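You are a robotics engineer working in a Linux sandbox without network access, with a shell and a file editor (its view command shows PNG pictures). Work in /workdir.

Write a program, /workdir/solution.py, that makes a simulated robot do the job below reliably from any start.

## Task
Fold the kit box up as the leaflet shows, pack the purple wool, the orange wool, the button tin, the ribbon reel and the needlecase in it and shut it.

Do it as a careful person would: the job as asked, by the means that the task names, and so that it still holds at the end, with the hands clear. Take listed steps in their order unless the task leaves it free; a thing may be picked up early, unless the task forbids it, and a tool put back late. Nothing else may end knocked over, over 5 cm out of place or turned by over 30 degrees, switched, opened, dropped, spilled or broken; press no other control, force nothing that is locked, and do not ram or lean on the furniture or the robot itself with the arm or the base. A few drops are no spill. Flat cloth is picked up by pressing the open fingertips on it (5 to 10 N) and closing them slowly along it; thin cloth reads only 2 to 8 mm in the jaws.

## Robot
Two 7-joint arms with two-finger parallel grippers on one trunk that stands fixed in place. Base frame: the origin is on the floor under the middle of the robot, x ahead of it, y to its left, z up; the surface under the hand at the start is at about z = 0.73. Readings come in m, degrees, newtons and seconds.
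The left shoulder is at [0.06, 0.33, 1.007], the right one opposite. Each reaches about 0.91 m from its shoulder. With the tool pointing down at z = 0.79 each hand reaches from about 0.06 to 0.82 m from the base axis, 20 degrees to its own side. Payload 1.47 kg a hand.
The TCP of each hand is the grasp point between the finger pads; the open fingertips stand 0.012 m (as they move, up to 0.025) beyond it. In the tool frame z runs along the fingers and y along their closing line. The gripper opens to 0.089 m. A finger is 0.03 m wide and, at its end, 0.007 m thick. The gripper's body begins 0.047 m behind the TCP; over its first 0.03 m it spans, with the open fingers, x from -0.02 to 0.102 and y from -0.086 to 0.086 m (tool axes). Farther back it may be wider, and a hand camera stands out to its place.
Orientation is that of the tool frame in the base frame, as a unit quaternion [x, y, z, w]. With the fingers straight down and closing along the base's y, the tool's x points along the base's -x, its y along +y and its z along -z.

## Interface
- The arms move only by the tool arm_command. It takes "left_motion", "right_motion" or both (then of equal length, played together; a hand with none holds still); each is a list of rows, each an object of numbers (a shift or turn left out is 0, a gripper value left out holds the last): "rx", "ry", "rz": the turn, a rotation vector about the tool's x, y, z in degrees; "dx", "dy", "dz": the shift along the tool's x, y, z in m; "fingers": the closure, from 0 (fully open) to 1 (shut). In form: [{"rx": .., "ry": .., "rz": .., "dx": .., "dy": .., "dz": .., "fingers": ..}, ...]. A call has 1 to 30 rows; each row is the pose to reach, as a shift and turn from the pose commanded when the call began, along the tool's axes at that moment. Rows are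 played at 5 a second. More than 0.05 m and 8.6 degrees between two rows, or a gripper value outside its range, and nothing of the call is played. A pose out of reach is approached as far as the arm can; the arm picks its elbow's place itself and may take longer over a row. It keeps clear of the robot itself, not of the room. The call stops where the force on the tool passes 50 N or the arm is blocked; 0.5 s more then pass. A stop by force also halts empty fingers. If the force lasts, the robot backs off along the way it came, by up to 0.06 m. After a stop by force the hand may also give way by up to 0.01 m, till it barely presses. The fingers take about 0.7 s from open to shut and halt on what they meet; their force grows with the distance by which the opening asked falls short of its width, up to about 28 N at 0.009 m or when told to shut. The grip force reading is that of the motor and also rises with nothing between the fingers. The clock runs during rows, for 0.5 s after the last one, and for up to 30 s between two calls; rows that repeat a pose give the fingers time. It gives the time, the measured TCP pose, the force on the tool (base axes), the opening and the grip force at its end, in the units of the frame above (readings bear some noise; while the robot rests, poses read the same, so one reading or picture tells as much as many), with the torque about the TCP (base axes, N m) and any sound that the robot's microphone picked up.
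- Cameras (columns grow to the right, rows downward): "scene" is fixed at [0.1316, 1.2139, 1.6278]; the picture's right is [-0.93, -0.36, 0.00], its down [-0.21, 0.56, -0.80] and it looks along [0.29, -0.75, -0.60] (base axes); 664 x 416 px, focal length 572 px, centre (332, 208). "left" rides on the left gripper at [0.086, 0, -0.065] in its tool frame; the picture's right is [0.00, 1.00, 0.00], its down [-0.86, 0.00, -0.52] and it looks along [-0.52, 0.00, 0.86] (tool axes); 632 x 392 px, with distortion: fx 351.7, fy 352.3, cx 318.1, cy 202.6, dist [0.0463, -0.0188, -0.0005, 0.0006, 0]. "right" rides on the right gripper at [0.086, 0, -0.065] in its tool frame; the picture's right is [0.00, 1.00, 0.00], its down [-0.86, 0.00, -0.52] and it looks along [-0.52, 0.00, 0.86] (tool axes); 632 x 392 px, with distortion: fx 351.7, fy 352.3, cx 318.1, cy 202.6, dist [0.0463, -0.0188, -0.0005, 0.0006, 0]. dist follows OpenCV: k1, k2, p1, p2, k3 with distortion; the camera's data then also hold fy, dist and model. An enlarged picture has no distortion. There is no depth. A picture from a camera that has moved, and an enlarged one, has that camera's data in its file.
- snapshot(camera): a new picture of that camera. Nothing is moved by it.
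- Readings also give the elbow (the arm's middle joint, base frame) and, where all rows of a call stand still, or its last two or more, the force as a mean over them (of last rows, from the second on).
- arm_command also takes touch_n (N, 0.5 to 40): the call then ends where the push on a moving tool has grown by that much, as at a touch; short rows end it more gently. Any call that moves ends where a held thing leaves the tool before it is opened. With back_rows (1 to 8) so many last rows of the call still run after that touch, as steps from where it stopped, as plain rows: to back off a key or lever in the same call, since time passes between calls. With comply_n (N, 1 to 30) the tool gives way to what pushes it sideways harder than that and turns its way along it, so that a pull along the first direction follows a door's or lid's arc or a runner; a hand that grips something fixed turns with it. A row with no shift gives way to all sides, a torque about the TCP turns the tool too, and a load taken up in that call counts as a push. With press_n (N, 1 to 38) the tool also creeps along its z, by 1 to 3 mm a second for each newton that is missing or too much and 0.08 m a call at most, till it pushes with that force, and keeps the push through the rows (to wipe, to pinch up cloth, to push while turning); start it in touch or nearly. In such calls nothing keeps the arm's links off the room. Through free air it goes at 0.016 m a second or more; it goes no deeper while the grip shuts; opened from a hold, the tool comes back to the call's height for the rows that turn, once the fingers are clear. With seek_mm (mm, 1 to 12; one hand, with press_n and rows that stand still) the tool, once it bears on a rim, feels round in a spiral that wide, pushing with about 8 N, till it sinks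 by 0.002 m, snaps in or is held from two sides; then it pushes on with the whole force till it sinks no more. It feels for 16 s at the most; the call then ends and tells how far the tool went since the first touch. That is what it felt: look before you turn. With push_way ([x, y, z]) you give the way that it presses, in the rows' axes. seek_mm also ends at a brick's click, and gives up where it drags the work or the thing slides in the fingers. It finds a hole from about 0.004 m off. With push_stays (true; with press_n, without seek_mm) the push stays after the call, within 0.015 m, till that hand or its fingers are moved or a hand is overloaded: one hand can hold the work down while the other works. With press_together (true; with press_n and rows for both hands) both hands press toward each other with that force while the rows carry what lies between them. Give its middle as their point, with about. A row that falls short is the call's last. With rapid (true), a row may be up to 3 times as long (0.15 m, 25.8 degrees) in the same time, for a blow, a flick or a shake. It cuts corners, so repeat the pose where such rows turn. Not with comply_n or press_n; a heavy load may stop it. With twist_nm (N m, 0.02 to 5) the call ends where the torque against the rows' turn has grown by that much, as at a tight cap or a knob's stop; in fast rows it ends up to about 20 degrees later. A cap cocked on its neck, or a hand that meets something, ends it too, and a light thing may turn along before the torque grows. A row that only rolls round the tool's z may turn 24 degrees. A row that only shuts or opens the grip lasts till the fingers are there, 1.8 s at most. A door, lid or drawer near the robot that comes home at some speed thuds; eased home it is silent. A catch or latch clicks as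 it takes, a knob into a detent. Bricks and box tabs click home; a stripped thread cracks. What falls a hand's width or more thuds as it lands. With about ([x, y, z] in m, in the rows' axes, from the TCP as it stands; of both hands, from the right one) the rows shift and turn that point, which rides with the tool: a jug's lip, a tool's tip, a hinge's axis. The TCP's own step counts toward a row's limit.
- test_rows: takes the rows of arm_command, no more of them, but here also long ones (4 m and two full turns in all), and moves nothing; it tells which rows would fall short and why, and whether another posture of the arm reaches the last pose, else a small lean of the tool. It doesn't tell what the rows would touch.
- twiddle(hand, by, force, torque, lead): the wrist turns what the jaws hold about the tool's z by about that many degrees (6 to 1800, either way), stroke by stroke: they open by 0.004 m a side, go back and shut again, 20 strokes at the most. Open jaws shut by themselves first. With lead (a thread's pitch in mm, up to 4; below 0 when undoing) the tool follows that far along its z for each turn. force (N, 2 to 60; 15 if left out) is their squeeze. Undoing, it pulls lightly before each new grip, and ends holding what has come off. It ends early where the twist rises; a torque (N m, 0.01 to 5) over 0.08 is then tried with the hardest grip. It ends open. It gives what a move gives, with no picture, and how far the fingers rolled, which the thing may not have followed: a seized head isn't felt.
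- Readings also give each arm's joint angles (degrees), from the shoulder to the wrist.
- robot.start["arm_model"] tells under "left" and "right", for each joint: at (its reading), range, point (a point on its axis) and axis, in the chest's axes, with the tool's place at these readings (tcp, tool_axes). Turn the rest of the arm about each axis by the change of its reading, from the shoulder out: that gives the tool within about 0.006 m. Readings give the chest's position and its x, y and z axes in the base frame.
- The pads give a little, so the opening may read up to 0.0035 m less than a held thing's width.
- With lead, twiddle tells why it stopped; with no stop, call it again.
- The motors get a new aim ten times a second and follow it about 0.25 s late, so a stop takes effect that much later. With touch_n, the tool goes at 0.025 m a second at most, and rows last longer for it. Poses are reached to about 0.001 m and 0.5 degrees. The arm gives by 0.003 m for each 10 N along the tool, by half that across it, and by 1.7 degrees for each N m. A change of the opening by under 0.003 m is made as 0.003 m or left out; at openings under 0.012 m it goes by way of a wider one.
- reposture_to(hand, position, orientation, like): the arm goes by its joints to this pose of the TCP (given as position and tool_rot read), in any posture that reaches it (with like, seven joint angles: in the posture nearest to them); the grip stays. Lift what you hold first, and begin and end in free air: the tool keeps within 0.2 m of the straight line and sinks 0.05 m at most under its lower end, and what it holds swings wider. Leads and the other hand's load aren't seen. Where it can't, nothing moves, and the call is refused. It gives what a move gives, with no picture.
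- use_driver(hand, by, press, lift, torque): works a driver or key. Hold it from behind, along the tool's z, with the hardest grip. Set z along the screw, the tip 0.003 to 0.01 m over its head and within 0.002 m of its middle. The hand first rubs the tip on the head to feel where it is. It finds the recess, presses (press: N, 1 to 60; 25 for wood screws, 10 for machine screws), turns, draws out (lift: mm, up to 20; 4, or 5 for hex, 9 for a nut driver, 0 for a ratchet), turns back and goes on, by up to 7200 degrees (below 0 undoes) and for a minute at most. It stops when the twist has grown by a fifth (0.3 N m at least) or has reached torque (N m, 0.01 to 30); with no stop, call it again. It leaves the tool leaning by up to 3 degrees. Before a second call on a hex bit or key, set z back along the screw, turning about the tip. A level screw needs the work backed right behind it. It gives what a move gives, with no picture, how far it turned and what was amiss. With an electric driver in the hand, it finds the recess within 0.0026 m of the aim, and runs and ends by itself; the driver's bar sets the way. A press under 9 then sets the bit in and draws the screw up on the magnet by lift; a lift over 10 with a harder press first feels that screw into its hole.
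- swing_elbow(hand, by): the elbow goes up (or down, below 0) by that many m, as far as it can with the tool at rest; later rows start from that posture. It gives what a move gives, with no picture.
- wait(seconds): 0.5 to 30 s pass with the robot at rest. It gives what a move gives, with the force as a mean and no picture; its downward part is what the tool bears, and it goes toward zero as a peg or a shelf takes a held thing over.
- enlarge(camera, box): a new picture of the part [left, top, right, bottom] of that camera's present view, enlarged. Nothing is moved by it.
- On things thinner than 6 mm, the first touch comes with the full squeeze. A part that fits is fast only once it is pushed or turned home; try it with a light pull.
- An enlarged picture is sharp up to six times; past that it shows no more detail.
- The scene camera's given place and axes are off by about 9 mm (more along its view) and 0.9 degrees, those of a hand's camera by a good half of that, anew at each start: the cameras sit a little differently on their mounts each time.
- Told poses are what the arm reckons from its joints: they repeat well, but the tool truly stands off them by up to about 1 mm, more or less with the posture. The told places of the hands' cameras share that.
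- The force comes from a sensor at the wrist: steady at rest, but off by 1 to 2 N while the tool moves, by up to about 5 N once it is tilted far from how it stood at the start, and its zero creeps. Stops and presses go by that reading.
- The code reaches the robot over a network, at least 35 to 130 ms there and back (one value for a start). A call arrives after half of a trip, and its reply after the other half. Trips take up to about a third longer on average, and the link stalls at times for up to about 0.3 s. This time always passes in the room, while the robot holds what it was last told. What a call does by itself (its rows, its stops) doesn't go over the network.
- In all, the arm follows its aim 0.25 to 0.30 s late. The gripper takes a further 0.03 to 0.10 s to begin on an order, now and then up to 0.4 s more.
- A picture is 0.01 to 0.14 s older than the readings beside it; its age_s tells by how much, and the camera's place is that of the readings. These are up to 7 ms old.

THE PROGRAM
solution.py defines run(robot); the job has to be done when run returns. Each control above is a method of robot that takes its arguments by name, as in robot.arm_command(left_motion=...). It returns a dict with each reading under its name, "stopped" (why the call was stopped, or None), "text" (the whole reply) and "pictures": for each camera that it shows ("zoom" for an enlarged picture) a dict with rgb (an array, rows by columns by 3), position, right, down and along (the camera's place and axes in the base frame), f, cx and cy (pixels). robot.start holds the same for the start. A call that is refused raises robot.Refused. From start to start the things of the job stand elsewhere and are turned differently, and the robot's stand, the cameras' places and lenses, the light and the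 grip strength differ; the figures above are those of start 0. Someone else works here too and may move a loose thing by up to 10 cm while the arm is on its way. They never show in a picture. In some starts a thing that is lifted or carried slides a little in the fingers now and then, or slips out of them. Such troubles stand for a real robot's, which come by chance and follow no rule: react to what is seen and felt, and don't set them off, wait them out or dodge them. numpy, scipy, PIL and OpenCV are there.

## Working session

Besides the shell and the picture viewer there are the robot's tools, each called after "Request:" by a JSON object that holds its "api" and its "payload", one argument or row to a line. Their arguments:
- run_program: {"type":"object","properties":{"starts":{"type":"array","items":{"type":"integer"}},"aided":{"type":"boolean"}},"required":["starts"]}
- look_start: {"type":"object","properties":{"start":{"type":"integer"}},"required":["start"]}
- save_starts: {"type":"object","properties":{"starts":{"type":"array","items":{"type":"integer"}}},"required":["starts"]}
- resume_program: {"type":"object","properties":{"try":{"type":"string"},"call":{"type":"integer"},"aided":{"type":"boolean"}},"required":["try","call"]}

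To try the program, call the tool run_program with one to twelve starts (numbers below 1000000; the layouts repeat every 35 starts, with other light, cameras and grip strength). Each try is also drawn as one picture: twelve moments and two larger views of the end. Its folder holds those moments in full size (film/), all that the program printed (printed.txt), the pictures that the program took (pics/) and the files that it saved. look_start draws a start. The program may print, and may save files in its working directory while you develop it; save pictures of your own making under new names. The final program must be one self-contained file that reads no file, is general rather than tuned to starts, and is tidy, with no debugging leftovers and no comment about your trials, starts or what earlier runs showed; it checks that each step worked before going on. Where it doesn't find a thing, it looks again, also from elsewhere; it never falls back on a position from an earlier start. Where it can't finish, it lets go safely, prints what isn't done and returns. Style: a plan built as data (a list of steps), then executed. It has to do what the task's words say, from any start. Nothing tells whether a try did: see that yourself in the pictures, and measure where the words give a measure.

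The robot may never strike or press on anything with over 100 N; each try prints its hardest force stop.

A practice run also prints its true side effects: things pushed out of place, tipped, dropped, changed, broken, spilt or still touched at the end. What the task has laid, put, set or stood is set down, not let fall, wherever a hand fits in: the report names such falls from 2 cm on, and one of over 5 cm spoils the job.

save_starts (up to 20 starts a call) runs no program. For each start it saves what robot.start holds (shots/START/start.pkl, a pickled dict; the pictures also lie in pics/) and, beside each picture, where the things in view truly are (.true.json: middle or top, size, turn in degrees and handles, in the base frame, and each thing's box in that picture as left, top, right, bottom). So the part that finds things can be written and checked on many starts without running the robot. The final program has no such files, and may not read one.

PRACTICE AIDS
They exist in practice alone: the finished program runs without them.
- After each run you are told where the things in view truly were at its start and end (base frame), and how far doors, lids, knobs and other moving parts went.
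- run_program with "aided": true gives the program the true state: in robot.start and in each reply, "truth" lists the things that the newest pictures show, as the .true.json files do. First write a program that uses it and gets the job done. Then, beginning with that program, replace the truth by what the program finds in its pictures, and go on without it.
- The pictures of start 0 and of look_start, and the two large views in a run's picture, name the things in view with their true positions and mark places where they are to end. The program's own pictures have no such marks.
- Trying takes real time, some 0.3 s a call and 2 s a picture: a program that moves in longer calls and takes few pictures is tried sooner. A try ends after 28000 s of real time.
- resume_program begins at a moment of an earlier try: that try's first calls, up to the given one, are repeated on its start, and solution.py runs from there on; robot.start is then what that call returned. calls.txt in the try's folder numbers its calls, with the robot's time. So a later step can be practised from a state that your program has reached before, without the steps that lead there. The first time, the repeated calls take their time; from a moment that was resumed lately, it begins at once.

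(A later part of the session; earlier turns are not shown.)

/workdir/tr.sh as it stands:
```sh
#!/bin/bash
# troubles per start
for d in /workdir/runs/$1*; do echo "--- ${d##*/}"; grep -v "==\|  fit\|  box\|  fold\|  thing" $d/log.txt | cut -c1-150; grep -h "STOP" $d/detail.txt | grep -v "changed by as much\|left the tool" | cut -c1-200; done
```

Request:
{"api": "run_program", "payload": {
  "starts": [0,1,2,4,5,7,9,23],
  "aided": true
}}

```text
start 0: the program ran to its end; ended at 982 s after 517 calls; force stops 0; side effects: none; picture: runs/070_start0/film.png
truly, at the start (base frame, m): kit box middle [0.49, 0.285, 0.731], turned -51.0 degrees; purple wool middle [0.818, -0.112, 0.739], turned 170.0 degrees; kit box inside top [0.492, 0.286, 0.733], turned -51.0 degrees; orange wool middle [0.544, 0.045, 0.739], turned -166.0 degrees; button tin middle [0.778, 0.006, 0.739], turned -100.0 degrees; ribbon reel middle [0.631, 0.019, 0.738], turned 132.0 degrees; needlecase middle [0.426, 0.045, 0.738], turned -86.0 degrees; kit box front wall middle [0.411, 0.221, 0.731], turned to -0.0 degrees (shut 90.0, open 0.0); kit box wall top middle [0.39, 0.204, 0.731], turned to -0.0 degrees (shut 90.0, open 0.0); kit box left front ear middle [0.335, 0.315, 0.731], turned to -0.0 degrees (shut 90.0, open 0.0); kit box inner wall middle [0.368, 0.187, 0.731], turned to -0.0 degrees (shut 90.0, open 0.0); kit box left side middle [0.414, 0.379, 0.731], turned to 0.0 degrees (shut 90.0, open 0.0); kit box right front ear middle [0.486, 0.126, 0.731], turned to -0.0 degrees (shut 90.0, open 0.0); kit box right side middle [0.566, 0.19, 0.731], turned to 0.0 degrees (shut 90.0, open 0.0); kit box back wall middle [0.569, 0.348, 0.731], turned to -0.0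 degrees (shut 90.0, open 0.0); kit box left back ear middle [0.493, 0.442, 0.731], turned to 0.0 degrees (shut 90.0, open 0.0)
truly, at the end (base frame, m): kit box middle [0.469, 0.166, 0.731], turned -5.0 degrees; purple wool middle [0.417, 0.142, 0.742], turned 85.0 degrees; kit box inside top [0.469, 0.167, 0.733], turned -5.0 degrees; orange wool middle [0.474, 0.136, 0.742], turned 85.0 degrees; button tin middle [0.497, 0.205, 0.742], turned 139.0 degrees; ribbon reel middle [0.431, 0.209, 0.741], turned 4.0 degrees; kit box left back ear middle [0.407, 0.245, 0.756], turned to 89.4 degrees (shut 90.0, open 0.0); kit box back wall middle [0.476, 0.243, 0.756], turned to 87.5 degrees (shut 90.0, open 0.0); kit box left lid wing middle [0.377, 0.179, 0.76], turned to 89.3 degrees (shut 90.0, open 0.0); kit box lid middle [0.469, 0.173, 0.779], turned to 93.7 degrees (shut 90.0, open 0.0); kit box left side middle [0.372, 0.175, 0.756], turned to 89.9 degrees (shut 90.0, open 0.0); kit box right back ear middle [0.544, 0.232, 0.756], turned to 89.4 degrees (shut 90.0, open 0.0); kit box wall top middle [0.462, 0.092, 0.781], turned to 89.9 degrees (shut 90.0, open 0.0); kit box front wall middle [0.461, 0.089, 0.756], turned to 89.4 degrees (shut 90.0, open 0.0); kit box inner wall middle [0.462, 0.096, 0.756], turned to 89.3 degrees (shut 90.0, open 0.0); kit box left front ear middle [0.395, 0.099, 0.756], turned to 89.6 degrees (shut 90.0, open 0.0)
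truly, parts that move: kit box front wall turns from 90 (shut) to 0 (open) degrees: -0 at the start, -0 to 90.6 on the way, 89.4 at the end; kit box wall top turns from 90 (shut) to 0 (open) degrees: -0 at the start, -0 to 98.2 on the way, 89.9 at the end; kit box left front ear turns from 90 (shut) to 0 (open) degrees: -0 at the start, -78.4 to 152.9 on the way, 89.6 at the end; kit box inner wall turns from 90 (shut) to 0 (open) degrees: -0 at the start, -0 to 108.4 on the way, 89.3 at the end; kit box left side turns from 90 (shut) to 0 (open) degrees: 0 at the start, 0 to 160.9 on the way, 89.9 at the end; kit box right front ear turns from 90 (shut) to 0 (open) degrees: -0 at the start, -77.2 to 151.7 on the way, 89.6 at the end; kit box right side turns from 90 (shut) to 0 (open) degrees: 0 at the start, 0 to 160.6 on the way, 89.8 at the end; kit box back wall turns from 90 (shut) to 0 (open) degrees: -0 at the start, -0 to 90.5 on the way, 87.5 at the end

start 1: the program ran to its end; ended at 862 s after 444 calls; force stops 0; side effects: none; picture: runs/070_start1/film.png
truly, at the start (base frame, m): kit box middle [0.582, 0.168, 0.731], turned -1.0 degrees; purple wool middle [0.721, -0.167, 0.739], turned -151.0 degrees; kit box inside top [0.582, 0.17, 0.733], turned -1.0 degrees; orange wool middle [0.59, -0.181, 0.739], turned 147.0 degrees; button tin middle [0.704, -0.083, 0.739], turned 28.0 degrees; ribbon reel middle [0.859, -0.07, 0.738], turned -125.0 degrees; needlecase middle [0.439, -0.026, 0.738], turned -103.0 degrees; kit box left side middle [0.461, 0.171, 0.731], turned to 0.0 degrees (shut 90.0, open 0.0); kit box left front ear middle [0.458, 0.069, 0.731], turned to -0.0 degrees (shut 90.0, open 0.0); kit box left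 back ear middle [0.464, 0.272, 0.731], turned to 0.0 degrees (shut 90.0, open 0.0); kit box front wall middle [0.579, 0.067, 0.731], turned to -0.0 degrees (shut 90.0, open 0.0); kit box wall top middle [0.579, 0.039, 0.731], turned to -0.0 degrees (shut 90.0, open 0.0); kit box back wall middle [0.584, 0.269, 0.731], turned to -0.0 degrees (shut 90.0, open 0.0); kit box inner wall middle [0.578, 0.011, 0.731], turned to -0.0 degrees (shut 90.0, open 0.0); kit box left lid wing middle [0.476, 0.371, 0.731], turned to 0.0 degrees (shut 90.0, open 0.0); kit box lid middle [0.587, 0.365, 0.731], turned to 0.0 degrees (shut 90.0, open 0.0)
truly, at the end (base frame, m): kit box middle [0.474, 0.164, 0.731], turned -4.0 degrees; kit box inside top [0.474, 0.165, 0.733], turned -4.0 degrees; ribbon reel middle [0.431, 0.203, 0.741], turned 123.0 degrees; needlecase middle [0.528, 0.142, 0.741], turned 87.0 degrees; kit box left back ear middle [0.41, 0.242, 0.756], turned to 89.4 degrees (shut 90.0, open 0.0); kit box back wall middle [0.479, 0.241, 0.756], turned to 87.4 degrees (shut 90.0, open 0.0); kit box left lid wing middle [0.382, 0.174, 0.762], turned to 89.3 degrees (shut 90.0, open 0.0); kit box lid middle [0.474, 0.171, 0.781], turned to 92.4 degrees (shut 90.0, open 0.0); kit box left side middle [0.378, 0.17, 0.756], turned to 90.3 degrees (shut 90.0, open 0.0); kit box right back ear middle [0.548, 0.232, 0.756], turned to 89.4 degrees (shut 90.0, open 0.0); kit box wall top middle [0.469, 0.09, 0.781], turned to 89.8 degrees (shut 90.0, open 0.0); kit box front wall middle [0.468, 0.087, 0.756], turned to 89.4 degrees (shut 90.0, open 0.0); kit box left front ear middle [0.402, 0.095, 0.756], turned to 89.6 degrees (shut 90.0, open 0.0); kit box inner wall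 middle [0.469, 0.094, 0.756], turned to 89.4 degrees (shut 90.0, open 0.0); kit box lid flap middle [0.469, 0.099, 0.761], turned to 87.2 degrees (shut 90.0, open 0.0); kit box right front ear middle [0.536, 0.086, 0.756], turned to 89.6 degrees (shut 90.0, open 0.0)
truly, parts that move: kit box left side turns from 90 (shut) to 0 (open) degrees: 0 at the start, 0 to 160.5 on the way, 90.3 at the end; kit box left front ear turns from 90 (shut) to 0 (open) degrees: -0 at the start, -76.8 to 151.5 on the way, 89.6 at the end; kit box left back ear turns from 90 (shut) to 0 (open) degrees: 0 at the start, -76.8 to 152.8 on the way, 89.4 at the end; kit box front wall turns from 90 (shut) to 0 (open) degrees: -0 at the start, -0.2 to 90.6 on the way, 89.4 at the end; kit box wall top turns from 90 (shut) to 0 (open) degrees: -0 at the start, -0 to 98.1 on the way, 89.8 at the end; kit box back wall turns from 90 (shut) to 0 (open) degrees: -0 at the start, -0 to 90.5 on the way, 87.4 at the end; kit box inner wall turns from 90 (shut) to 0 (open) degrees: -0 at the start, -0 to 108.7 on the way, 89.4 at the end; kit box left lid wing turns from 90 (shut) to 0 (open) degrees: 0 at the start, 0 to 172 on the way, 89.3 at the end

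start 2: the program ran to its end; ended at 973 s after 515 calls; force stops 0; side effects: none; picture: runs/070_start2/film.png
truly, at the start (base frame, m): kit box middle [0.525, 0.236, 0.731], turned 50.0 degrees; purple wool middle [0.468, -0.051, 0.739], turned 132.0 degrees; kit box inside top [0.524, 0.237, 0.733], turned 50.0 degrees; orange wool middle [0.583, 0.0, 0.739], turned -117.0 degrees; button tin middle [0.75, -0.182, 0.739], turned 124.0 degrees; ribbon reel middle [0.706, -0.006, 0.738], turned -78.0 degrees; needlecase middle [0.858, -0.061, 0.738], turned -150.0 degrees; kit box front wall middle [0.603, 0.171, 0.731], turned to -0.0 degrees (shut 90.0, open 0.0); kit box right side middle [0.603, 0.329, 0.731], turned to 0.0 degrees (shut 90.0, open 0.0); kit box wall top middle [0.624, 0.153, 0.731], turned to -0.0 degrees (shut 90.0, open 0.0); kit box right front ear middle [0.681, 0.263, 0.731], turned to -0.0 degrees (shut 90.0, open 0.0); kit box inner wall middle [0.645, 0.135, 0.731], turned to -0.0 degrees (shut 90.0, open 0.0); kit box back wall middle [0.447, 0.301, 0.731], turned to -0.0 degrees (shut 90.0, open 0.0); kit box right back ear middle [0.525, 0.393, 0.731], turned to 0.0 degrees (shut 90.0, open 0.0); kit box left side middle [0.447, 0.143, 0.731], turned to 0.0 degrees (shut 90.0, open 0.0); kit box left front ear middle [0.526, 0.077, 0.731], turned to -0.0 degrees (shut 90.0, open 0.0)
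truly, at the end (base frame, m): kit box middle [0.475, 0.164, 0.731], turned -2.0 degrees; kit box inside top [0.475, 0.166, 0.733], turned -2.0 degrees; orange wool middle [0.483, 0.138, 0.742], turned 89.0 degrees; needlecase middle [0.531, 0.143, 0.741], turned 89.0 degrees; kit box left back ear middle [0.408, 0.24, 0.756], turned to 89.4 degrees (shut 90.0, open 0.0); kit box back wall middle [0.477, 0.242, 0.756], turned to 87.4 degrees (shut 90.0, open 0.0); kit box left lid wing middle [0.383, 0.172, 0.762], turned to 89.2 degrees (shut 90.0, open 0.0); kit box lid middle [0.475, 0.172, 0.78], turned to 92.7 degrees (shut 90.0, open 0.0); kit box right back ear middle [0.546, 0.236, 0.756], turned to 89.4 degrees (shut 90.0, open 0.0); kit box left side middle [0.378, 0.168, 0.756], turned to 89.9 degrees (shut 90.0, open 0.0); kit box wall top middle [0.472, 0.091, 0.781], turned to 87.9 degrees (shut 90.0, open 0.0); kit box front wall middle [0.472, 0.088, 0.756], turned to 89.4 degrees (shut 90.0, open 0.0); kit box left front ear middle [0.405, 0.093, 0.756], turned to 89.6 degrees (shut 90.0, open 0.0); kit box inner wall middle [0.472, 0.095, 0.757], turned to 91.3 degrees (shut 90.0, open 0.0); kit box lid flap middle [0.472, 0.099, 0.76], turned to 86.9 degrees (shut 90.0, open 0.0); kit box right lid wing middle [0.567, 0.165, 0.762], turned to 87.9 degrees (shut 90.0, open 0.0)
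truly, parts that move: kit box front wall turns from 90 (shut) to 0 (open) degrees: -0 at the start, -0 to 90.6 on the way, 89.4 at the end; kit box right side turns from 90 (shut) to 0 (open) degrees: 0 at the start, 0 to 161.2 on the way, 90.1 at the end; kit box wall top turns from 90 (shut) to 0 (open) degrees: -0 at the start, -0.1 to 98.2 on the way, 87.9 at the end; kit box right front ear turns from 90 (shut) to 0 (open) degrees: -0 at the start, -78.8 to 154.6 on the way, 89.6 at the end; kit box inner wall turns from 90 (shut) to 0 (open) degrees: -0 at the start, -0 to 108.3 on the way, 91.3 at the end; kit box back wall turns from 90 (shut) to 0 (open) degrees: -0 at the start, -0 to 90.5 on the way, 87.4 at the end; kit box right back ear turns from 90 (shut) to 0 (open) degrees: 0 at the start, -78.9 to 151.3 on the way, 89.4 at the end; kit box left side turns from 90 (shut) to 0 (open) degrees: 0 at the start, 0 to 160.8 on the way, 89.9 at the end

start 4: the program ran to its end; ended at 821 s after 416 calls; force stops 0; side effects: none; picture: runs/070_start4/film.png
truly, at the start (base frame, m): kit box middle [0.577, 0.223, 0.731], turned 38.0 degrees; purple wool middle [0.558, -0.035, 0.739], turned -91.0 degrees; kit box inside top [0.576, 0.225, 0.733], turned 38.0 degrees; orange wool middle [0.488, -0.12, 0.739], turned -26.0 degrees; button tin middle [0.88, -0.087, 0.739], turned 133.0 degrees; ribbon reel middle [0.68, -0.058, 0.738], turned 2.0 degrees; needlecase middle [0.735, -0.203, 0.738], turned -22.0 degrees; kit box left back ear middle [0.42, 0.228, 0.731], turned to 0.0 degrees (shut 90.0, open 0.0); kit box left side middle [0.482, 0.148, 0.731], turned to 0.0 degrees (shut 90.0, open 0.0); kit box back wall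 middle [0.514, 0.303, 0.731], turned to -0.0 degrees (shut 90.0, open 0.0); kit box left lid wing middle [0.366, 0.313, 0.731], turned to 0.0 degrees (shut 90.0, open 0.0); kit box left front ear middle [0.545, 0.068, 0.731], turned to -0.0 degrees (shut 90.0, open 0.0); kit box lid middle [0.455, 0.378, 0.731], turned to 0.0 degrees (shut 90.0, open 0.0); kit box front wall middle [0.639, 0.143, 0.731], turned to -0.0 degrees (shut 90.0, open 0.0); kit box wall top middle [0.657, 0.122, 0.731], turned to -0.0 degrees (shut 90.0, open 0.0); kit box right back ear middle [0.61, 0.377, 0.731], turned to 0.0 degrees (shut 90.0, open 0.0)
truly, at the end (base frame, m): kit box middle [0.476, 0.16, 0.731], turned -3.0 degrees; purple wool middle [0.428, 0.135, 0.742], turned -94.0 degrees; kit box inside top [0.477, 0.161, 0.733], turned -3.0 degrees; button tin middle [0.503, 0.199, 0.742], turned 24.0 degrees; ribbon reel middle [0.437, 0.199, 0.741], turned -114.0 degrees; kit box left back ear middle [0.411, 0.237, 0.756], turned to 89.4 degrees (shut 90.0, open 0.0); kit box back wall middle [0.481, 0.237, 0.756], turned to 87.5 degrees (shut 90.0, open 0.0); kit box left lid wing middle [0.385, 0.169, 0.76], turned to 89.4 degrees (shut 90.0, open 0.0); kit box lid middle [0.477, 0.167, 0.779], turned to 93.8 degrees (shut 90.0, open 0.0); kit box right back ear middle [0.549, 0.229, 0.756], turned to 89.4 degrees (shut 90.0, open 0.0); kit box left side middle [0.38, 0.165, 0.756], turned to 89.6 degrees (shut 90.0, open 0.0); kit box wall top middle [0.473, 0.086, 0.781], turned to 88.6 degrees (shut 90.0, open 0.0); kit box front wall middle [0.472, 0.083, 0.756], turned to 89.4 degrees (shut 90.0, open 0.0); kit box left front ear middle [0.405, 0.09, 0.756], turned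 to 89.6 degrees (shut 90.0, open 0.0); kit box inner wall middle [0.473, 0.09, 0.757], turned to 90.6 degrees (shut 90.0, open 0.0); kit box lid flap middle [0.473, 0.095, 0.757], turned to 85.9 degrees (shut 90.0, open 0.0)
truly, parts that move: kit box left back ear turns from 90 (shut) to 0 (open) degrees: 0 at the start, -77.9 to 148.7 on the way, 89.4 at the end; kit box left side turns from 90 (shut) to 0 (open) degrees: 0 at the start, 0 to 160.7 on the way, 89.6 at the end; kit box back wall turns from 90 (shut) to 0 (open) degrees: -0 at the start, -0.1 to 90.5 on the way, 87.5 at the end; kit box left lid wing turns from 90 (shut) to 0 (open) degrees: 0 at the start, 0 to 172 on the way, 89.4 at the end; kit box left front ear turns from 90 (shut) to 0 (open) degrees: -0 at the start, -77.9 to 151.2 on the way, 89.6 at the end; kit box lid turns from 90 (shut) to 0 (open) degrees: 0 at the start, -3.1 to 93.8 on the way, 93.8 at the end; kit box front wall turns from 90 (shut) to 0 (open) degrees: -0 at the start, -0 to 90.6 on the way, 89.4 at the end; kit box wall top turns from 90 (shut) to 0 (open) degrees: -0 at the start, -0.1 to 98.2 on the way, 88.6 at the end

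start 5: the program ran to its end; ended at 945 s after 485 calls; force stops 0; side effects: none; picture: runs/070_start5/film.png
truly, at the start (base frame, m): kit box middle [0.647, 0.176, 0.731], turned 84.0 degrees; purple wool middle [0.592, -0.057, 0.739], turned -30.0 degrees; kit box inside top [0.646, 0.176, 0.733], turned 84.0 degrees; orange wool middle [0.469, -0.071, 0.739], turned 73.0 degrees; button tin middle [0.693, -0.101, 0.739], turned 118.0 degrees; ribbon reel middle [0.814, -0.19, 0.738], turned 137.0 degrees; needlecase middle [0.701, -0.182, 0.738], turned -144.0 degrees; kit box right lid wing middle [0.459, 0.306, 0.731], turned to 0.0 degrees (shut 90.0, open 0.0); kit box lid middle [0.451, 0.196, 0.731], turned to 0.0 degrees (shut 90.0, open 0.0); kit box right back ear middle [0.559, 0.306, 0.731], turned to 0.0 degrees (shut 90.0, open 0.0); kit box back wall middle [0.547, 0.186, 0.731], turned to -0.0 degrees (shut 90.0, open 0.0); kit box lid flap middle [0.36, 0.205, 0.731], turned to 0.0 degrees (shut 90.0, open 0.0); kit box left lid wing middle [0.437, 0.086, 0.731], turned to 0.0 degrees (shut 90.0, open 0.0); kit box right side middle [0.66, 0.297, 0.731], turned to 0.0 degrees (shut 90.0, open 0.0); kit box left back ear middle [0.535, 0.066, 0.731], turned to 0.0 degrees (shut 90.0, open 0.0); kit box left side middle [0.635, 0.055, 0.731], turned to 0.0 degrees (shut 90.0, open 0.0)
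truly, at the end (base frame, m): kit box middle [0.47, 0.165, 0.731], turned -3.0 degrees; kit box inside top [0.471, 0.166, 0.733], turned -3.0 degrees; orange wool middle [0.476, 0.138, 0.742], turned -93.0 degrees; kit box left back ear middle [0.406, 0.242, 0.756], turned to 89.4 degrees (shut 90.0, open 0.0); kit box back wall middle [0.475, 0.242, 0.756], turned to 87.4 degrees (shut 90.0, open 0.0); kit box left lid wing middle [0.379, 0.174, 0.763], turned to 89.2 degrees (shut 90.0, open 0.0); kit box lid middle [0.471, 0.172, 0.781], turned to 91.8 degrees (shut 90.0, open 0.0); kit box right back ear middle [0.544, 0.234, 0.756], turned to 89.4 degrees (shut 90.0, open 0.0); kit box left side middle [0.374, 0.17, 0.756], turned to 89.9 degrees (shut 90.0, open 0.0); kit box wall top middle [0.466, 0.091, 0.78], turned to 90.9 degrees (shut 90.0, open 0.0); kit box front wall middle [0.466, 0.088, 0.756], turned to 89.4 degrees (shut 90.0, open 0.0); kit box left front ear middle [0.399, 0.095, 0.756], turned to 89.6 degrees (shut 90.0, open 0.0); kit box lid flap middle [0.467, 0.099, 0.762], turned to 87.7 degrees (shut 90.0, open 0.0); kit box inner wall middle [0.466, 0.095, 0.756], turned to 88.2 degrees (shut 90.0, open 0.0); kit box right front ear middle [0.534, 0.087, 0.756], turned to 89.6 degrees (shut 90.0, open 0.0); kit box right lid wing middle [0.563, 0.163, 0.763], turned to 89.6 degrees (shut 90.0, open 0.0)
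truly, parts that move: kit box right lid wing turns from 90 (shut) to 0 (open) degrees: 0 at the start, 0 to 172 on the way, 89.6 at the end; kit box lid turns from 90 (shut) to 0 (open) degrees: 0 at the start, -2.8 to 91.8 on the way, 91.8 at the end; kit box right back ear turns from 90 (shut) to 0 (open) degrees: 0 at the start, -78.8 to 147.3 on the way, 89.4 at the end; kit box back wall turns from 90 (shut) to 0 (open) degrees: -0 at the start, -0.1 to 90.5 on the way, 87.4 at the end; kit box lid flap turns from 90 (shut) to 0 (open) degrees: 0 at the start, -0.8 to 116.2 on the way, 87.7 at the end; kit box left lid wing turns from 90 (shut) to 0 (open) degrees: 0 at the start, 0 to 172 on the way, 89.2 at the end; kit box right side turns from 90 (shut) to 0 (open) degrees: 0 at the start, -0.1 to 161.2 on the way, 89.4 at the end; kit box left back ear turns from 90 (shut) to 0 (open) degrees: 0 at the start, -77.8 to 152.1 on the way, 89.4 at the end

start 7: the program ran to its end; ended at 831 s after 421 calls; force stops 0; side effects: none; picture: runs/070_start7/film.png
truly, at the start (base frame, m): kit box middle [0.593, 0.212, 0.731], turned 26.0 degrees; purple wool middle [0.711, -0.198, 0.739], turned -137.0 degrees; kit box inside top [0.592, 0.213, 0.733], turned 26.0 degrees; orange wool middle [0.541, -0.157, 0.739], turned 48.0 degrees; button tin middle [0.804, -0.066, 0.739], turned 90.0 degrees; ribbon reel middle [0.672, -0.05, 0.738], turned 90.0 degrees; needlecase middle [0.798, 0.013, 0.738], turned 150.0 degrees; kit box back wall middle [0.549, 0.303, 0.731], turned to -0.0 degrees (shut 90.0, open 0.0); kit box front wall middle [0.636, 0.12, 0.731], turned to -0.0 degrees (shut 90.0, open 0.0); kit box left side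 middle [0.483, 0.159, 0.731], turned to 0.0 degrees (shut 90.0, open 0.0); kit box right side middle [0.702, 0.264, 0.731], turned to 0.0 degrees (shut 90.0, open 0.0); kit box wall top middle [0.648, 0.095, 0.731], turned to -0.0 degrees (shut 90.0, open 0.0); kit box left back ear middle [0.44, 0.25, 0.731], turned to 0.0 degrees (shut 90.0, open 0.0); kit box right back ear middle [0.658, 0.355, 0.731], turned to 0.0 degrees (shut 90.0, open 0.0); kit box left front ear middle [0.528, 0.067, 0.731], turned to -0.0 degrees (shut 90.0, open 0.0); kit box inner wall middle [0.66, 0.07, 0.731], turned to -0.0 degrees (shut 90.0, open 0.0)
truly, at the end (base frame, m): kit box middle [0.484, 0.165, 0.731], turned -2.0 degrees; kit box inside top [0.484, 0.167, 0.733], turned -2.0 degrees; ribbon reel middle [0.443, 0.205, 0.741], turned -29.0 degrees; needlecase middle [0.539, 0.144, 0.741], turned 88.0 degrees; kit box left back ear middle [0.418, 0.241, 0.756], turned to 89.4 degrees (shut 90.0, open 0.0); kit box back wall middle [0.487, 0.243, 0.756], turned to 87.4 degrees (shut 90.0, open 0.0); kit box left lid wing middle [0.392, 0.173, 0.761], turned to 89.3 degrees (shut 90.0, open 0.0); kit box lid middle [0.485, 0.172, 0.78], turned to 93.0 degrees (shut 90.0, open 0.0); kit box left side middle [0.388, 0.169, 0.756], turned to 89.9 degrees (shut 90.0, open 0.0); kit box right back ear middle [0.556, 0.236, 0.756], turned to 89.4 degrees (shut 90.0, open 0.0); kit box wall top middle [0.481, 0.091, 0.781], turned to 89.0 degrees (shut 90.0, open 0.0); kit box front wall middle [0.481, 0.088, 0.756], turned to 89.4 degrees (shut 90.0, open 0.0); kit box left front ear middle [0.414, 0.094, 0.756], turned to 89.6 degrees (shut 90.0, open 0.0); kit box inner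 wall middle [0.481, 0.095, 0.757], turned to 90.1 degrees (shut 90.0, open 0.0); kit box lid flap middle [0.482, 0.1, 0.759], turned to 86.7 degrees (shut 90.0, open 0.0); kit box right front ear middle [0.549, 0.089, 0.756], turned to 89.6 degrees (shut 90.0, open 0.0)
truly, parts that move: kit box back wall turns from 90 (shut) to 0 (open) degrees: -0 at the start, -0 to 90.5 on the way, 87.4 at the end; kit box front wall turns from 90 (shut) to 0 (open) degrees: -0 at the start, -0 to 90.6 on the way, 89.4 at the end; kit box left side turns from 90 (shut) to 0 (open) degrees: 0 at the start, 0 to 160.9 on the way, 89.9 at the end; kit box right side turns from 90 (shut) to 0 (open) degrees: 0 at the start, 0 to 160.9 on the way, 90 at the end; kit box wall top turns from 90 (shut) to 0 (open) degrees: -0 at the start, -0 to 98.1 on the way, 89 at the end; kit box left back ear turns from 90 (shut) to 0 (open) degrees: 0 at the start, -78.3 to 152.7 on the way, 89.4 at the end; kit box right back ear turns from 90 (shut) to 0 (open) degrees: 0 at the start, -78.3 to 151 on the way, 89.4 at the end; kit box left front ear turns from 90 (shut) to 0 (open) degrees: -0 at the start, -78.3 to 153.1 on the way, 89.6 at the end

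start 9: the program ran to its end; ended at 821 s after 426 calls; force stops 0; side effects: none; picture: runs/070_start9/film.png
truly, at the start (base frame, m): kit box middle [0.513, 0.261, 0.731], turned 50.0 degrees; purple wool middle [0.438, 0.002, 0.739], turned -33.0 degrees; kit box inside top [0.512, 0.262, 0.733], turned 50.0 degrees; orange wool middle [0.813, -0.089, 0.739], turned 34.0 degrees; button tin middle [0.432, -0.08, 0.739], turned 150.0 degrees; ribbon reel middle [0.651, -0.065, 0.738], turned -56.0 degrees; needlecase middle [0.543, -0.135, 0.738], turned 138.0 degrees; kit box left side middle [0.435, 0.168, 0.731], turned to 0.0 degrees (shut 90.0, open 0.0); kit box back wall middle [0.436, 0.326, 0.731], turned to -0.0 degrees (shut 90.0, open 0.0); kit box front wall middle [0.59, 0.195, 0.731], turned to -0.0 degrees (shut 90.0, open 0.0); kit box left back ear middle [0.358, 0.234, 0.731], turned to 0.0 degrees (shut 90.0, open 0.0); kit box left front ear middle [0.513, 0.102, 0.731], turned to -0.0 degrees (shut 90.0, open 0.0); kit box wall top middle [0.611, 0.177, 0.731], turned to -0.0 degrees (shut 90.0, open 0.0); kit box right side middle [0.591, 0.353, 0.731], turned to 0.0 degrees (shut 90.0, open 0.0); kit box inner wall middle [0.632, 0.16, 0.731], turned to -0.0 degrees (shut 90.0, open 0.0); kit box right back ear middle [0.514, 0.418, 0.731], turned to 0.0 degrees (shut 90.0, open 0.0)
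truly, at the end (base frame, m): kit box middle [0.475, 0.161, 0.731], turned -2.0 degrees; purple wool middle [0.425, 0.134, 0.742], turned -92.0 degrees; kit box inside top [0.475, 0.162, 0.733], turned -2.0 degrees; ribbon reel middle [0.433, 0.199, 0.741], turned -172.0 degrees; needlecase middle [0.528, 0.138, 0.741], turned 88.0 degrees; kit box left back ear middle [0.409, 0.237, 0.756], turned to 89.4 degrees (shut 90.0, open 0.0); kit box back wall middle [0.478, 0.238, 0.756], turned to 87.4 degrees (shut 90.0, open 0.0); kit box left lid wing middle [0.383, 0.169, 0.761], turned to 89.2 degrees (shut 90.0, open 0.0); kit box lid middle [0.475, 0.168, 0.78], turned to 93.0 degrees (shut 90.0, open 0.0); kit box right back ear middle [0.547, 0.231, 0.756], turned to 89.4 degrees (shut 90.0, open 0.0); kit box left side middle [0.378, 0.165, 0.756], turned to 89.9 degrees (shut 90.0, open 0.0); kit box wall top middle [0.472, 0.087, 0.781], turned to 89.5 degrees (shut 90.0, open 0.0); kit box front wall middle [0.472, 0.084, 0.756], turned to 89.4 degrees (shut 90.0, open 0.0); kit box left front ear middle [0.405, 0.09, 0.756], turned to 89.6 degrees (shut 90.0, open 0.0); kit box inner wall middle [0.472, 0.091, 0.756], turned to 89.6 degrees (shut 90.0, open 0.0); kit box lid flap middle [0.472, 0.096, 0.759], turned to 86.6 degrees (shut 90.0, open 0.0)
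truly, parts that move: kit box left side turns from 90 (shut) to 0 (open) degrees: 0 at the start, 0 to 160.7 on the way, 89.9 at the end; kit box back wall turns from 90 (shut) to 0 (open) degrees: -0 at the start, -0 to 90.5 on the way, 87.4 at the end; kit box front wall turns from 90 (shut) to 0 (open) degrees: -0 at the start, -0 to 90.6 on the way, 89.4 at the end; kit box left back ear turns from 90 (shut) to 0 (open) degrees: 0 at the start, -77.4 to 153.6 on the way, 89.4 at the end; kit box left front ear turns from 90 (shut) to 0 (open) degrees: -0 at the start, -77.5 to 152.4 on the way, 89.6 at the end; kit box wall top turns from 90 (shut) to 0 (open) degrees: -0 at the start, -0.1 to 97.5 on the way, 89.5 at the end; kit box right side turns from 90 (shut) to 0 (open) degrees: 0 at the start, 0 to 161 on the way, 89.9 at the end; kit box inner wall turns from 90 (shut) to 0 (open) degrees: -0 at the start, -0 to 108.8 on the way, 89.6 at the end

start 23: the program ran to its end; ended at 778 s after 398 calls; force stops 0; side effects: none; picture: runs/070_start23/film.png
truly, at the start (base frame, m): kit box middle [0.534, 0.175, 0.731], turned 84.0 degrees; purple wool middle [0.835, -0.176, 0.739], turned -121.0 degrees; kit box inside top [0.533, 0.175, 0.733], turned 84.0 degrees; orange wool middle [0.488, -0.121, 0.739], turned -104.0 degrees; button tin middle [0.749, -0.19, 0.739], turned -71.0 degrees; ribbon reel middle [0.672, -0.156, 0.738], turned 100.0 degrees; needlecase middle [0.583, -0.132, 0.738], turned -132.0 degrees; kit box front wall middle [0.635, 0.164, 0.731], turned to -0.0 degrees (shut 90.0, open 0.0); kit box wall top middle [0.663, 0.161, 0.731], turned to -0.0 degrees (shut 90.0, open 0.0); kit box inner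 wall middle [0.69, 0.158, 0.731], turned to -0.0 degrees (shut 90.0, open 0.0); kit box right front ear middle [0.649, 0.284, 0.731], turned to -0.0 degrees (shut 90.0, open 0.0); kit box right side middle [0.547, 0.295, 0.731], turned to 0.0 degrees (shut 90.0, open 0.0); kit box left front ear middle [0.623, 0.043, 0.731], turned to -0.0 degrees (shut 90.0, open 0.0); kit box left side middle [0.521, 0.054, 0.731], turned to 0.0 degrees (shut 90.0, open 0.0); kit box back wall middle [0.434, 0.186, 0.731], turned to -0.0 degrees (shut 90.0, open 0.0); kit box left back ear middle [0.421, 0.066, 0.731], turned to 0.0 degrees (shut 90.0, open 0.0)
truly, at the end (base frame, m): kit box middle [0.466, 0.156, 0.731], turned -2.0 degrees; kit box inside top [0.466, 0.158, 0.733], turned -2.0 degrees; orange wool middle [0.473, 0.131, 0.742], turned 89.0 degrees; needlecase middle [0.521, 0.134, 0.741], turned 88.0 degrees; kit box left back ear middle [0.4, 0.232, 0.756], turned to 89.4 degrees (shut 90.0, open 0.0); kit box back wall middle [0.469, 0.234, 0.756], turned to 87.4 degrees (shut 90.0, open 0.0); kit box lid middle [0.467, 0.163, 0.781], turned to 91.9 degrees (shut 90.0, open 0.0); kit box right back ear middle [0.537, 0.228, 0.756], turned to 89.4 degrees (shut 90.0, open 0.0); kit box left lid wing middle [0.375, 0.163, 0.763], turned to 92.4 degrees (shut 90.0, open 0.0); kit box left side middle [0.37, 0.159, 0.756], turned to 90.1 degrees (shut 90.0, open 0.0); kit box wall top middle [0.464, 0.083, 0.781], turned to 88.4 degrees (shut 90.0, open 0.0); kit box front wall middle [0.464, 0.079, 0.756], turned to 89.4 degrees (shut 90.0, open 0.0); kit box left front ear middle [0.397, 0.085, 0.756], turned to 89.6 degrees (shut 90.0, open 0.0); kit box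 lid flap middle [0.464, 0.091, 0.762], turned to 87.6 degrees (shut 90.0, open 0.0); kit box inner wall middle [0.464, 0.086, 0.757], turned to 90.8 degrees (shut 90.0, open 0.0); kit box right front ear middle [0.531, 0.081, 0.756], turned to 89.6 degrees (shut 90.0, open 0.0)
truly, parts that move: kit box front wall turns from 90 (shut) to 0 (open) degrees: -0 at the start, -0 to 90.6 on the way, 89.4 at the end; kit box wall top turns from 90 (shut) to 0 (open) degrees: -0 at the start, -0 to 98.1 on the way, 88.4 at the end; kit box inner wall turns from 90 (shut) to 0 (open) degrees: -0 at the start, -0 to 109 on the way, 90.8 at the end; kit box right front ear turns from 90 (shut) to 0 (open) degrees: -0 at the start, -78.8 to 149.9 on the way, 89.6 at the end; kit box right side turns from 90 (shut) to 0 (open) degrees: 0 at the start, 0 to 161.3 on the way, 90.1 at the end; kit box left front ear turns from 90 (shut) to 0 (open) degrees: -0 at the start, -77 to 151.7 on the way, 89.6 at the end; kit box left side turns from 90 (shut) to 0 (open) degrees: 0 at the start, 0 to 160.5 on the way, 90.1 at the end; kit box back wall turns from 90 (shut) to 0 (open) degrees: -0 at the start, -0.1 to 90.5 on the way, 87.4 at the end
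```

```bash
cd /workdir && ./tr.sh 070
```

```text
--- 070_start0
[252 #144] raise the right side: the crease stands at 27 degrees
[608 #313] fold the left wing: the crease stands at -6 degrees
[982 #517] The box is folded, packed and shut.
[982 #517] end fro=89 top=90 e--=90 inn=89 s-=90 e+-=90 s+=90 bac=88 e-+=89 e++=89 lid=94 w-=89 w+=89 fla=86
--- 070_start1
[187 #110] raise the right side: the crease stands at 9 degrees
[862 #444] The box is folded, packed and shut.
[862 #444] end s-=90 e--=90 e-+=89 fro=89 top=90 bac=87 inn=89 w-=89 lid=92 fla=87 w+=89 e++=89 s+=90 e+-=90
--- 070_start2
[497 #255] fold the right wing: the crease stands at 18 degrees
[808 #427] pack the ribbon reel: the ribbon reel is not in the grip
[973 #515] The box is folded, packed and shut.
[973 #515] end fro=89 s+=90 top=88 e+-=90 inn=91 bac=87 e++=89 s-=90 e--=90 e-+=89 lid=93 w-=89 fla=87 w+=88
--- 070_start23
[778 #398] The box is folded, packed and shut.
[778 #398] end fro=89 top=88 inn=91 e+-=90 s+=90 e--=90 s-=90 bac=87 e-+=89 w-=92 w+=89 lid=92 e++=89 fla=88
--- 070_start4
[821 #416] The box is folded, packed and shut.
[821 #416] end e-+=89 s-=90 bac=88 w-=89 e--=90 lid=94 fro=89 top=89 e++=89 s+=90 fla=86 w+=89 inn=91 e+-=90
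--- 070_start5
[547 #272] fold the left wing: the crease stands at 18 degrees
[786 #400] pack the ribbon reel: the ribbon reel is not in the grip
[945 #485] The box is folded, packed and shut.
[945 #485] end w+=90 lid=92 e++=89 bac=87 fla=88 w-=89 s+=89 e-+=89 s-=90 fro=89 top=91 e--=90 e+-=90 inn=88
--- 070_start7
[831 #421] The box is folded, packed and shut.
[831 #421] end bac=87 fro=89 s-=90 s+=90 top=89 e-+=89 e++=89 e--=90 inn=90 w-=89 lid=93 fla=87 w+=90 e+-=90
--- 070_start9
[821 #426] The box is folded, packed and shut.
[821 #426] end s-=90 bac=87 fro=89 e-+=89 e--=90 top=90 s+=90 inn=90 e++=89 lid=93 w-=89 fla=87 w+=89 e+-=90
```

View /workdir/runs/070_start5/film.png

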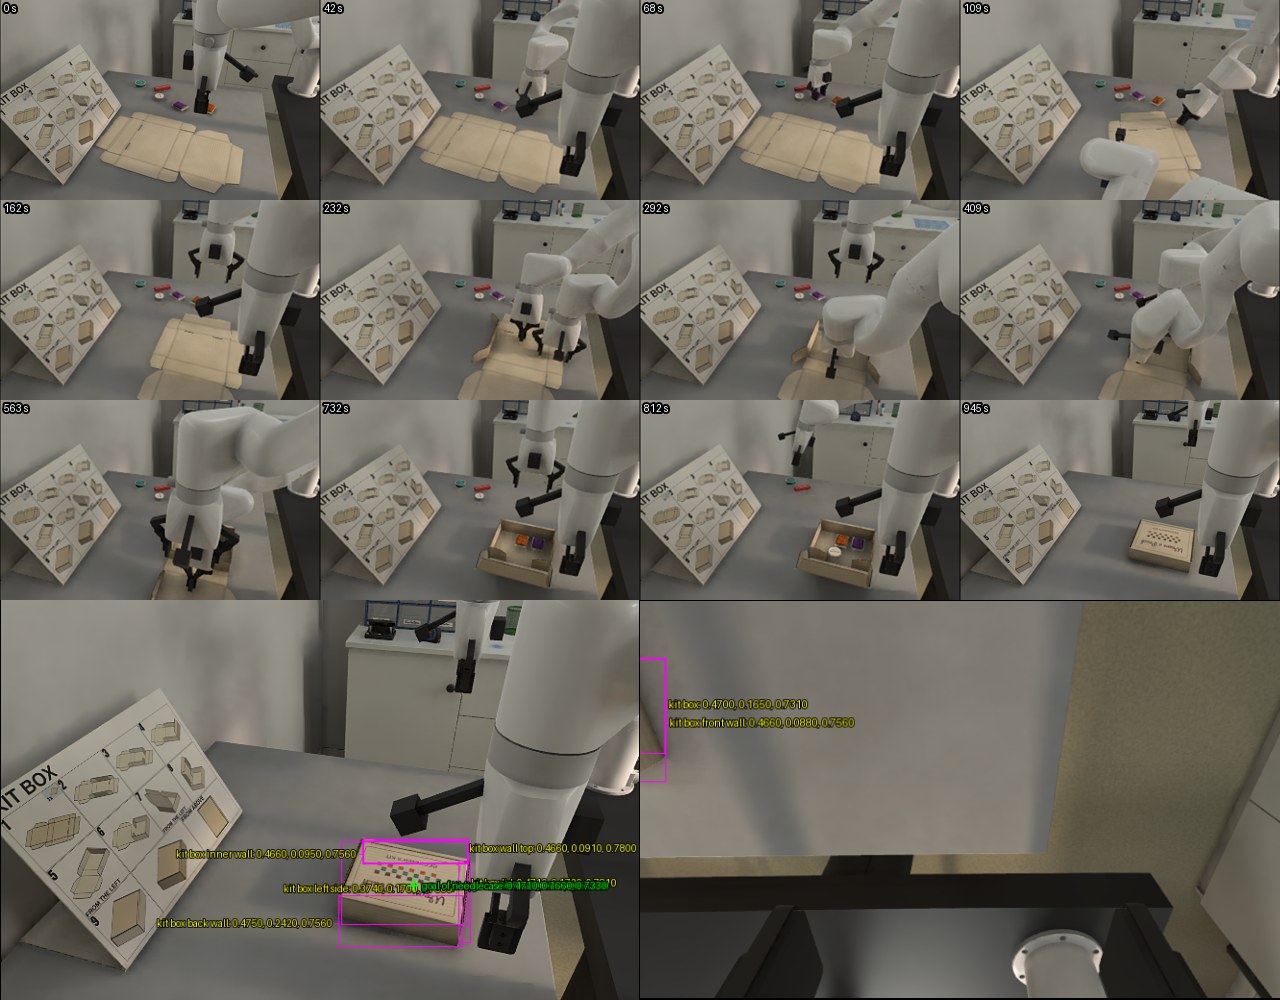

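```bash
cd /workdir && for s in 0 1 2 4 5 7 9 23; do echo "-- $s"; grep -v ">>" runs/070_start$s/detail.txt | grep "lift_edge" | grep -v "travel\|changed by as much" | sed 's/lift_edge:[0-9]*<//; s/press:[0-9]*<lift_edge:[0-9]*/press/; s/STOP row \([0-9]*\).*/S\1/; s/ [A-Z][A-Z][A-Z]\[[^]]*\]//g; s/ e[+-][+-]=[-0-9]*//g; s/:[0-9]* / /' | grep -v crease_front | cut -d' ' -f3- | sed 's/R([^)]*)//; s/fold_//; s/raise_//' | tr '\n' '|' | sed 's/  */ /g'; echo; done | cut -c1-1100
```

```text
-- 0
side L(1 -0 3) w80.3 |press L(10 -1 0) w81.7 |side w79.6 s+=10|side L(0 -0 4) w80.3 |press L(9 -0 2) w82.1 s+=12|side L(3 -0 1) w80.6 s+=68|side L(-2 0 5) w81.4 |press L(-8 -1 7) w82.8 |side L(-12 1 11) w83.9 s-=57|press L(-1 -1 29) w82.4|wing L(2 -1 3) w80.3 |press L(9 1 0) w81.7 |wing L(7 0 5) w81.7 w+=58|wing L(-2 -1 8) w80.6 |press L(-9 -2 9) w82.8 |wing L(-4 -3 8) w81.7 S3|wing L(-5 -0 0) w80.6 w-=3|wing w79.9 w-=0|wing L(-3 1 6) w80.6 |press L(-8 2 7) w82.4 |wing L(-17 -1 16) w85.7 w-=55|flap L(-1 -0 4) w80.6 |press L(1 8 0) w82.1 |flap L(-2 8 6) w82.8 fla=60|
-- 1
side L(1 -0 4) w80.4 |press L(4 -0 5) w80.7 |side w79.2 |side L(1 0 4) w81.3 |press L(9 -0 0) w82.5 |side L(7 -0 5) w82.8 s+=59|side L(-1 -0 5) w81.9 |press L(-8 -1 5) w84.0 |side L(-13 1 13) w85.5 s-=59|press L(0 -0 29) w83.7|wing L(0 -0 4) w80.4 |press L(9 1 -0) w81.9 w+=2|wing L(7 0 4) w81.9 w+=58|wing L(-4 -1 7) w82.5 |press L(-7 -1 9) w84.3 |wing L(-17 -1 18) w86.7 w-=56|flap L(-1 -0 3) w80.7 |press L(-1 8 1) w82.8 |flap L(-3 9 7) w83.7 fla=60|
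-- 2
side L(0 1 4) w80.1 |press L(10 0 0) w81.2 |side L(7 1 5) w81.2 s+=59|side L(-4 1 5) w81.5 |press L(-9 -0 5) w82.9 |side L(-12 1 13) w84.3 s-=59|press L(0 1 30) w82.3|wing L(0 0 3) w80.1 |press L(9 -0 0) w81.5 w+=2|wing w79.4 w+=4|wing L(1 -0 4) w81.2 |press L(8 -0 0) w82.3 |wing L(6 0 2) w81.9 w+=66|wing L(-4 0 9) w82.9 |press L(-9 1 12) w83.3 |wing L(-4 -0 5) w80.8 S3|wing L(-9 1 -0) w81.2 |wing L(-16 -1 14) w84.0 w-=52|flap L(-1 1 4) w81.2 |press L(0 8 2) w82.3 |flap L(-2 9 7) w82.9 fla=60|
-- 4
side L(-0 -0 3) w80.4 |press L(9 -0 1) w82.0 s+=2|side L(7 0 5) w82.0 s+=61|side L(-6 -1 6) w81.6 |press L(-9 -1 5) w82.0 |side L(-12 -0 12) w84.0 s-=58|press L(-0 -1 30) w82.8|wing L(0 0 4) w80.0 |press L(9 1 0) w81.6 w+=2|wing L(7 1 5) w81.6 w+=60|wing L(-4 1 7) w81.2 |press L(-9 2 7) w82.4 |wing L(-2 0 2) w80.4 S3|wing L(-9 3 0) w81.6 w-=3|wing L(-12 -1 13) w84.8 w-=62|flap L(-1 1 4) w81.6 |press L(0 9 1) w82.8 |flap L(-2 8 6) w83.2 fla=59|
-- 5
side L(3 -0 2) w80.8 |press L(9 -0 -0) w82.0 s+=2|side L(7 0 4) w82.0 s+=60|side L(-3 -1 4) w81.2 |press L(-8 -1 5) w82.8 |side L(-12 1 11) w84.4 s-=58|press L(-0 -1 29) w83.2|wing L(2 2 3) w80.4 |press L(9 3 -0) w81.6 w+=2|wing L(7 2 4) w81.6 w+=59|wing L(-3 -1 7) w82.0 |press L(-8 -1 8) w83.2 |wing L(-3 -0 4) w81.2 S3|wing L(-5 1 -1) w81.2 w-=3|wing w80.0 |wing L(-3 -1 7) w80.8 |press L(-9 -2 10) w83.2 |wing L(-4 -1 5) w82.4 S3|wing L(-5 1 -1) w81.6 w-=8|wing L(-10 1 7) w83.6 w-=58|flap L(-1 1 4) w80.4 |press L(-0 8 1) w82.4 |flap L(-3 9 6) w82.8 fla=59|
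-- 7
side L(4 1 2) w80.7 |press L(9 -0 0) w81.7 |side L(7 0 5) w82.1 s+=60|side L(-2 1 6) w80.7 |press L(-8 0 7) w82.3 |side L(-2 -0 1) w80.5 S3|side L(-8 1 -1) w81.2 s-=4|side L(-13 2 12) w83.5 s-=57|press L(0 -0 29) w82.8|wing L(2 -0 4) w80.0 |press L(9 1 0) w81.2 |wing L(8 1 5) w81.2 w+=60|wing L(-3 -1 9) w81.2 |press L(-8 -1 10) w82.8 |wing L(-2 -1 4) w80.7 S3|wing L(-5 2 0) w81.2 w-=2|wing L(-14 -1 12) w83.9 w-=52|flap L(-1 -0 4) w81.2 |press L(-0 9 2) w82.8 |flap L(-3 9 7) w83.3 fla=58|
-- 9
side L(2 -0 3) w80.8 |press L(9 -0 0) w82.5 |side L(7 -0 5) w82.5 s+=59|side L(-3 0 5) w81.1 |press L(-8 -1 6) w84.0 |side L(-12 0 11) w86.1 s-=58|press L(-1 0 30) w83.6|wing L(2 0 2) w80.4 |press L(9 1 -0) w82.1 w+=2|wing L(7 0 4) w82.1 w+=60|wing L(-3 -2 6) w81.5 |press L(-9 -1 7) w82.8 |wing L(-4 -1 2) w80.4 S3|wing L(-7 -0 -1) w81.1 w-=2|wing L(-15 -2 11) w84.7 w-=54|flap L(-1 0 4) w81.5 |press L(1 8 1) w83.2 |flap L(-3 9 6) w84.0 fla=58|
-- 23
side L(0 -0 4) w80.3 |press L(9 -1 0) w83.5 |side L(7 0 5) w83.5 s+=61|side L(-4 -0 4) w82.9 |press L(-9 -1 4) w83.5 |side L(-12 1 12) w84.7 s-=60|press L(-0 -0 30) w83.5|wing L(1 1 4) w80.9 |press L(9 1 0) w82.4 w+=2|wing L(8 1 4) w82.4 w+=56|wing L(-3 1 6) w81.2 |press L(-9 2 7) w83.5 |wing L(-3 1 0) w80.0 S3|wing L(-10 2 0) w81.5 w-=3|wing L(-12 -1 11) w84.4 w-=57|flap L(-1 0 4) w80.9 |press L(0 9 1) w83.2 |flap L(-2 9 6) w83.5 fla=56|
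```

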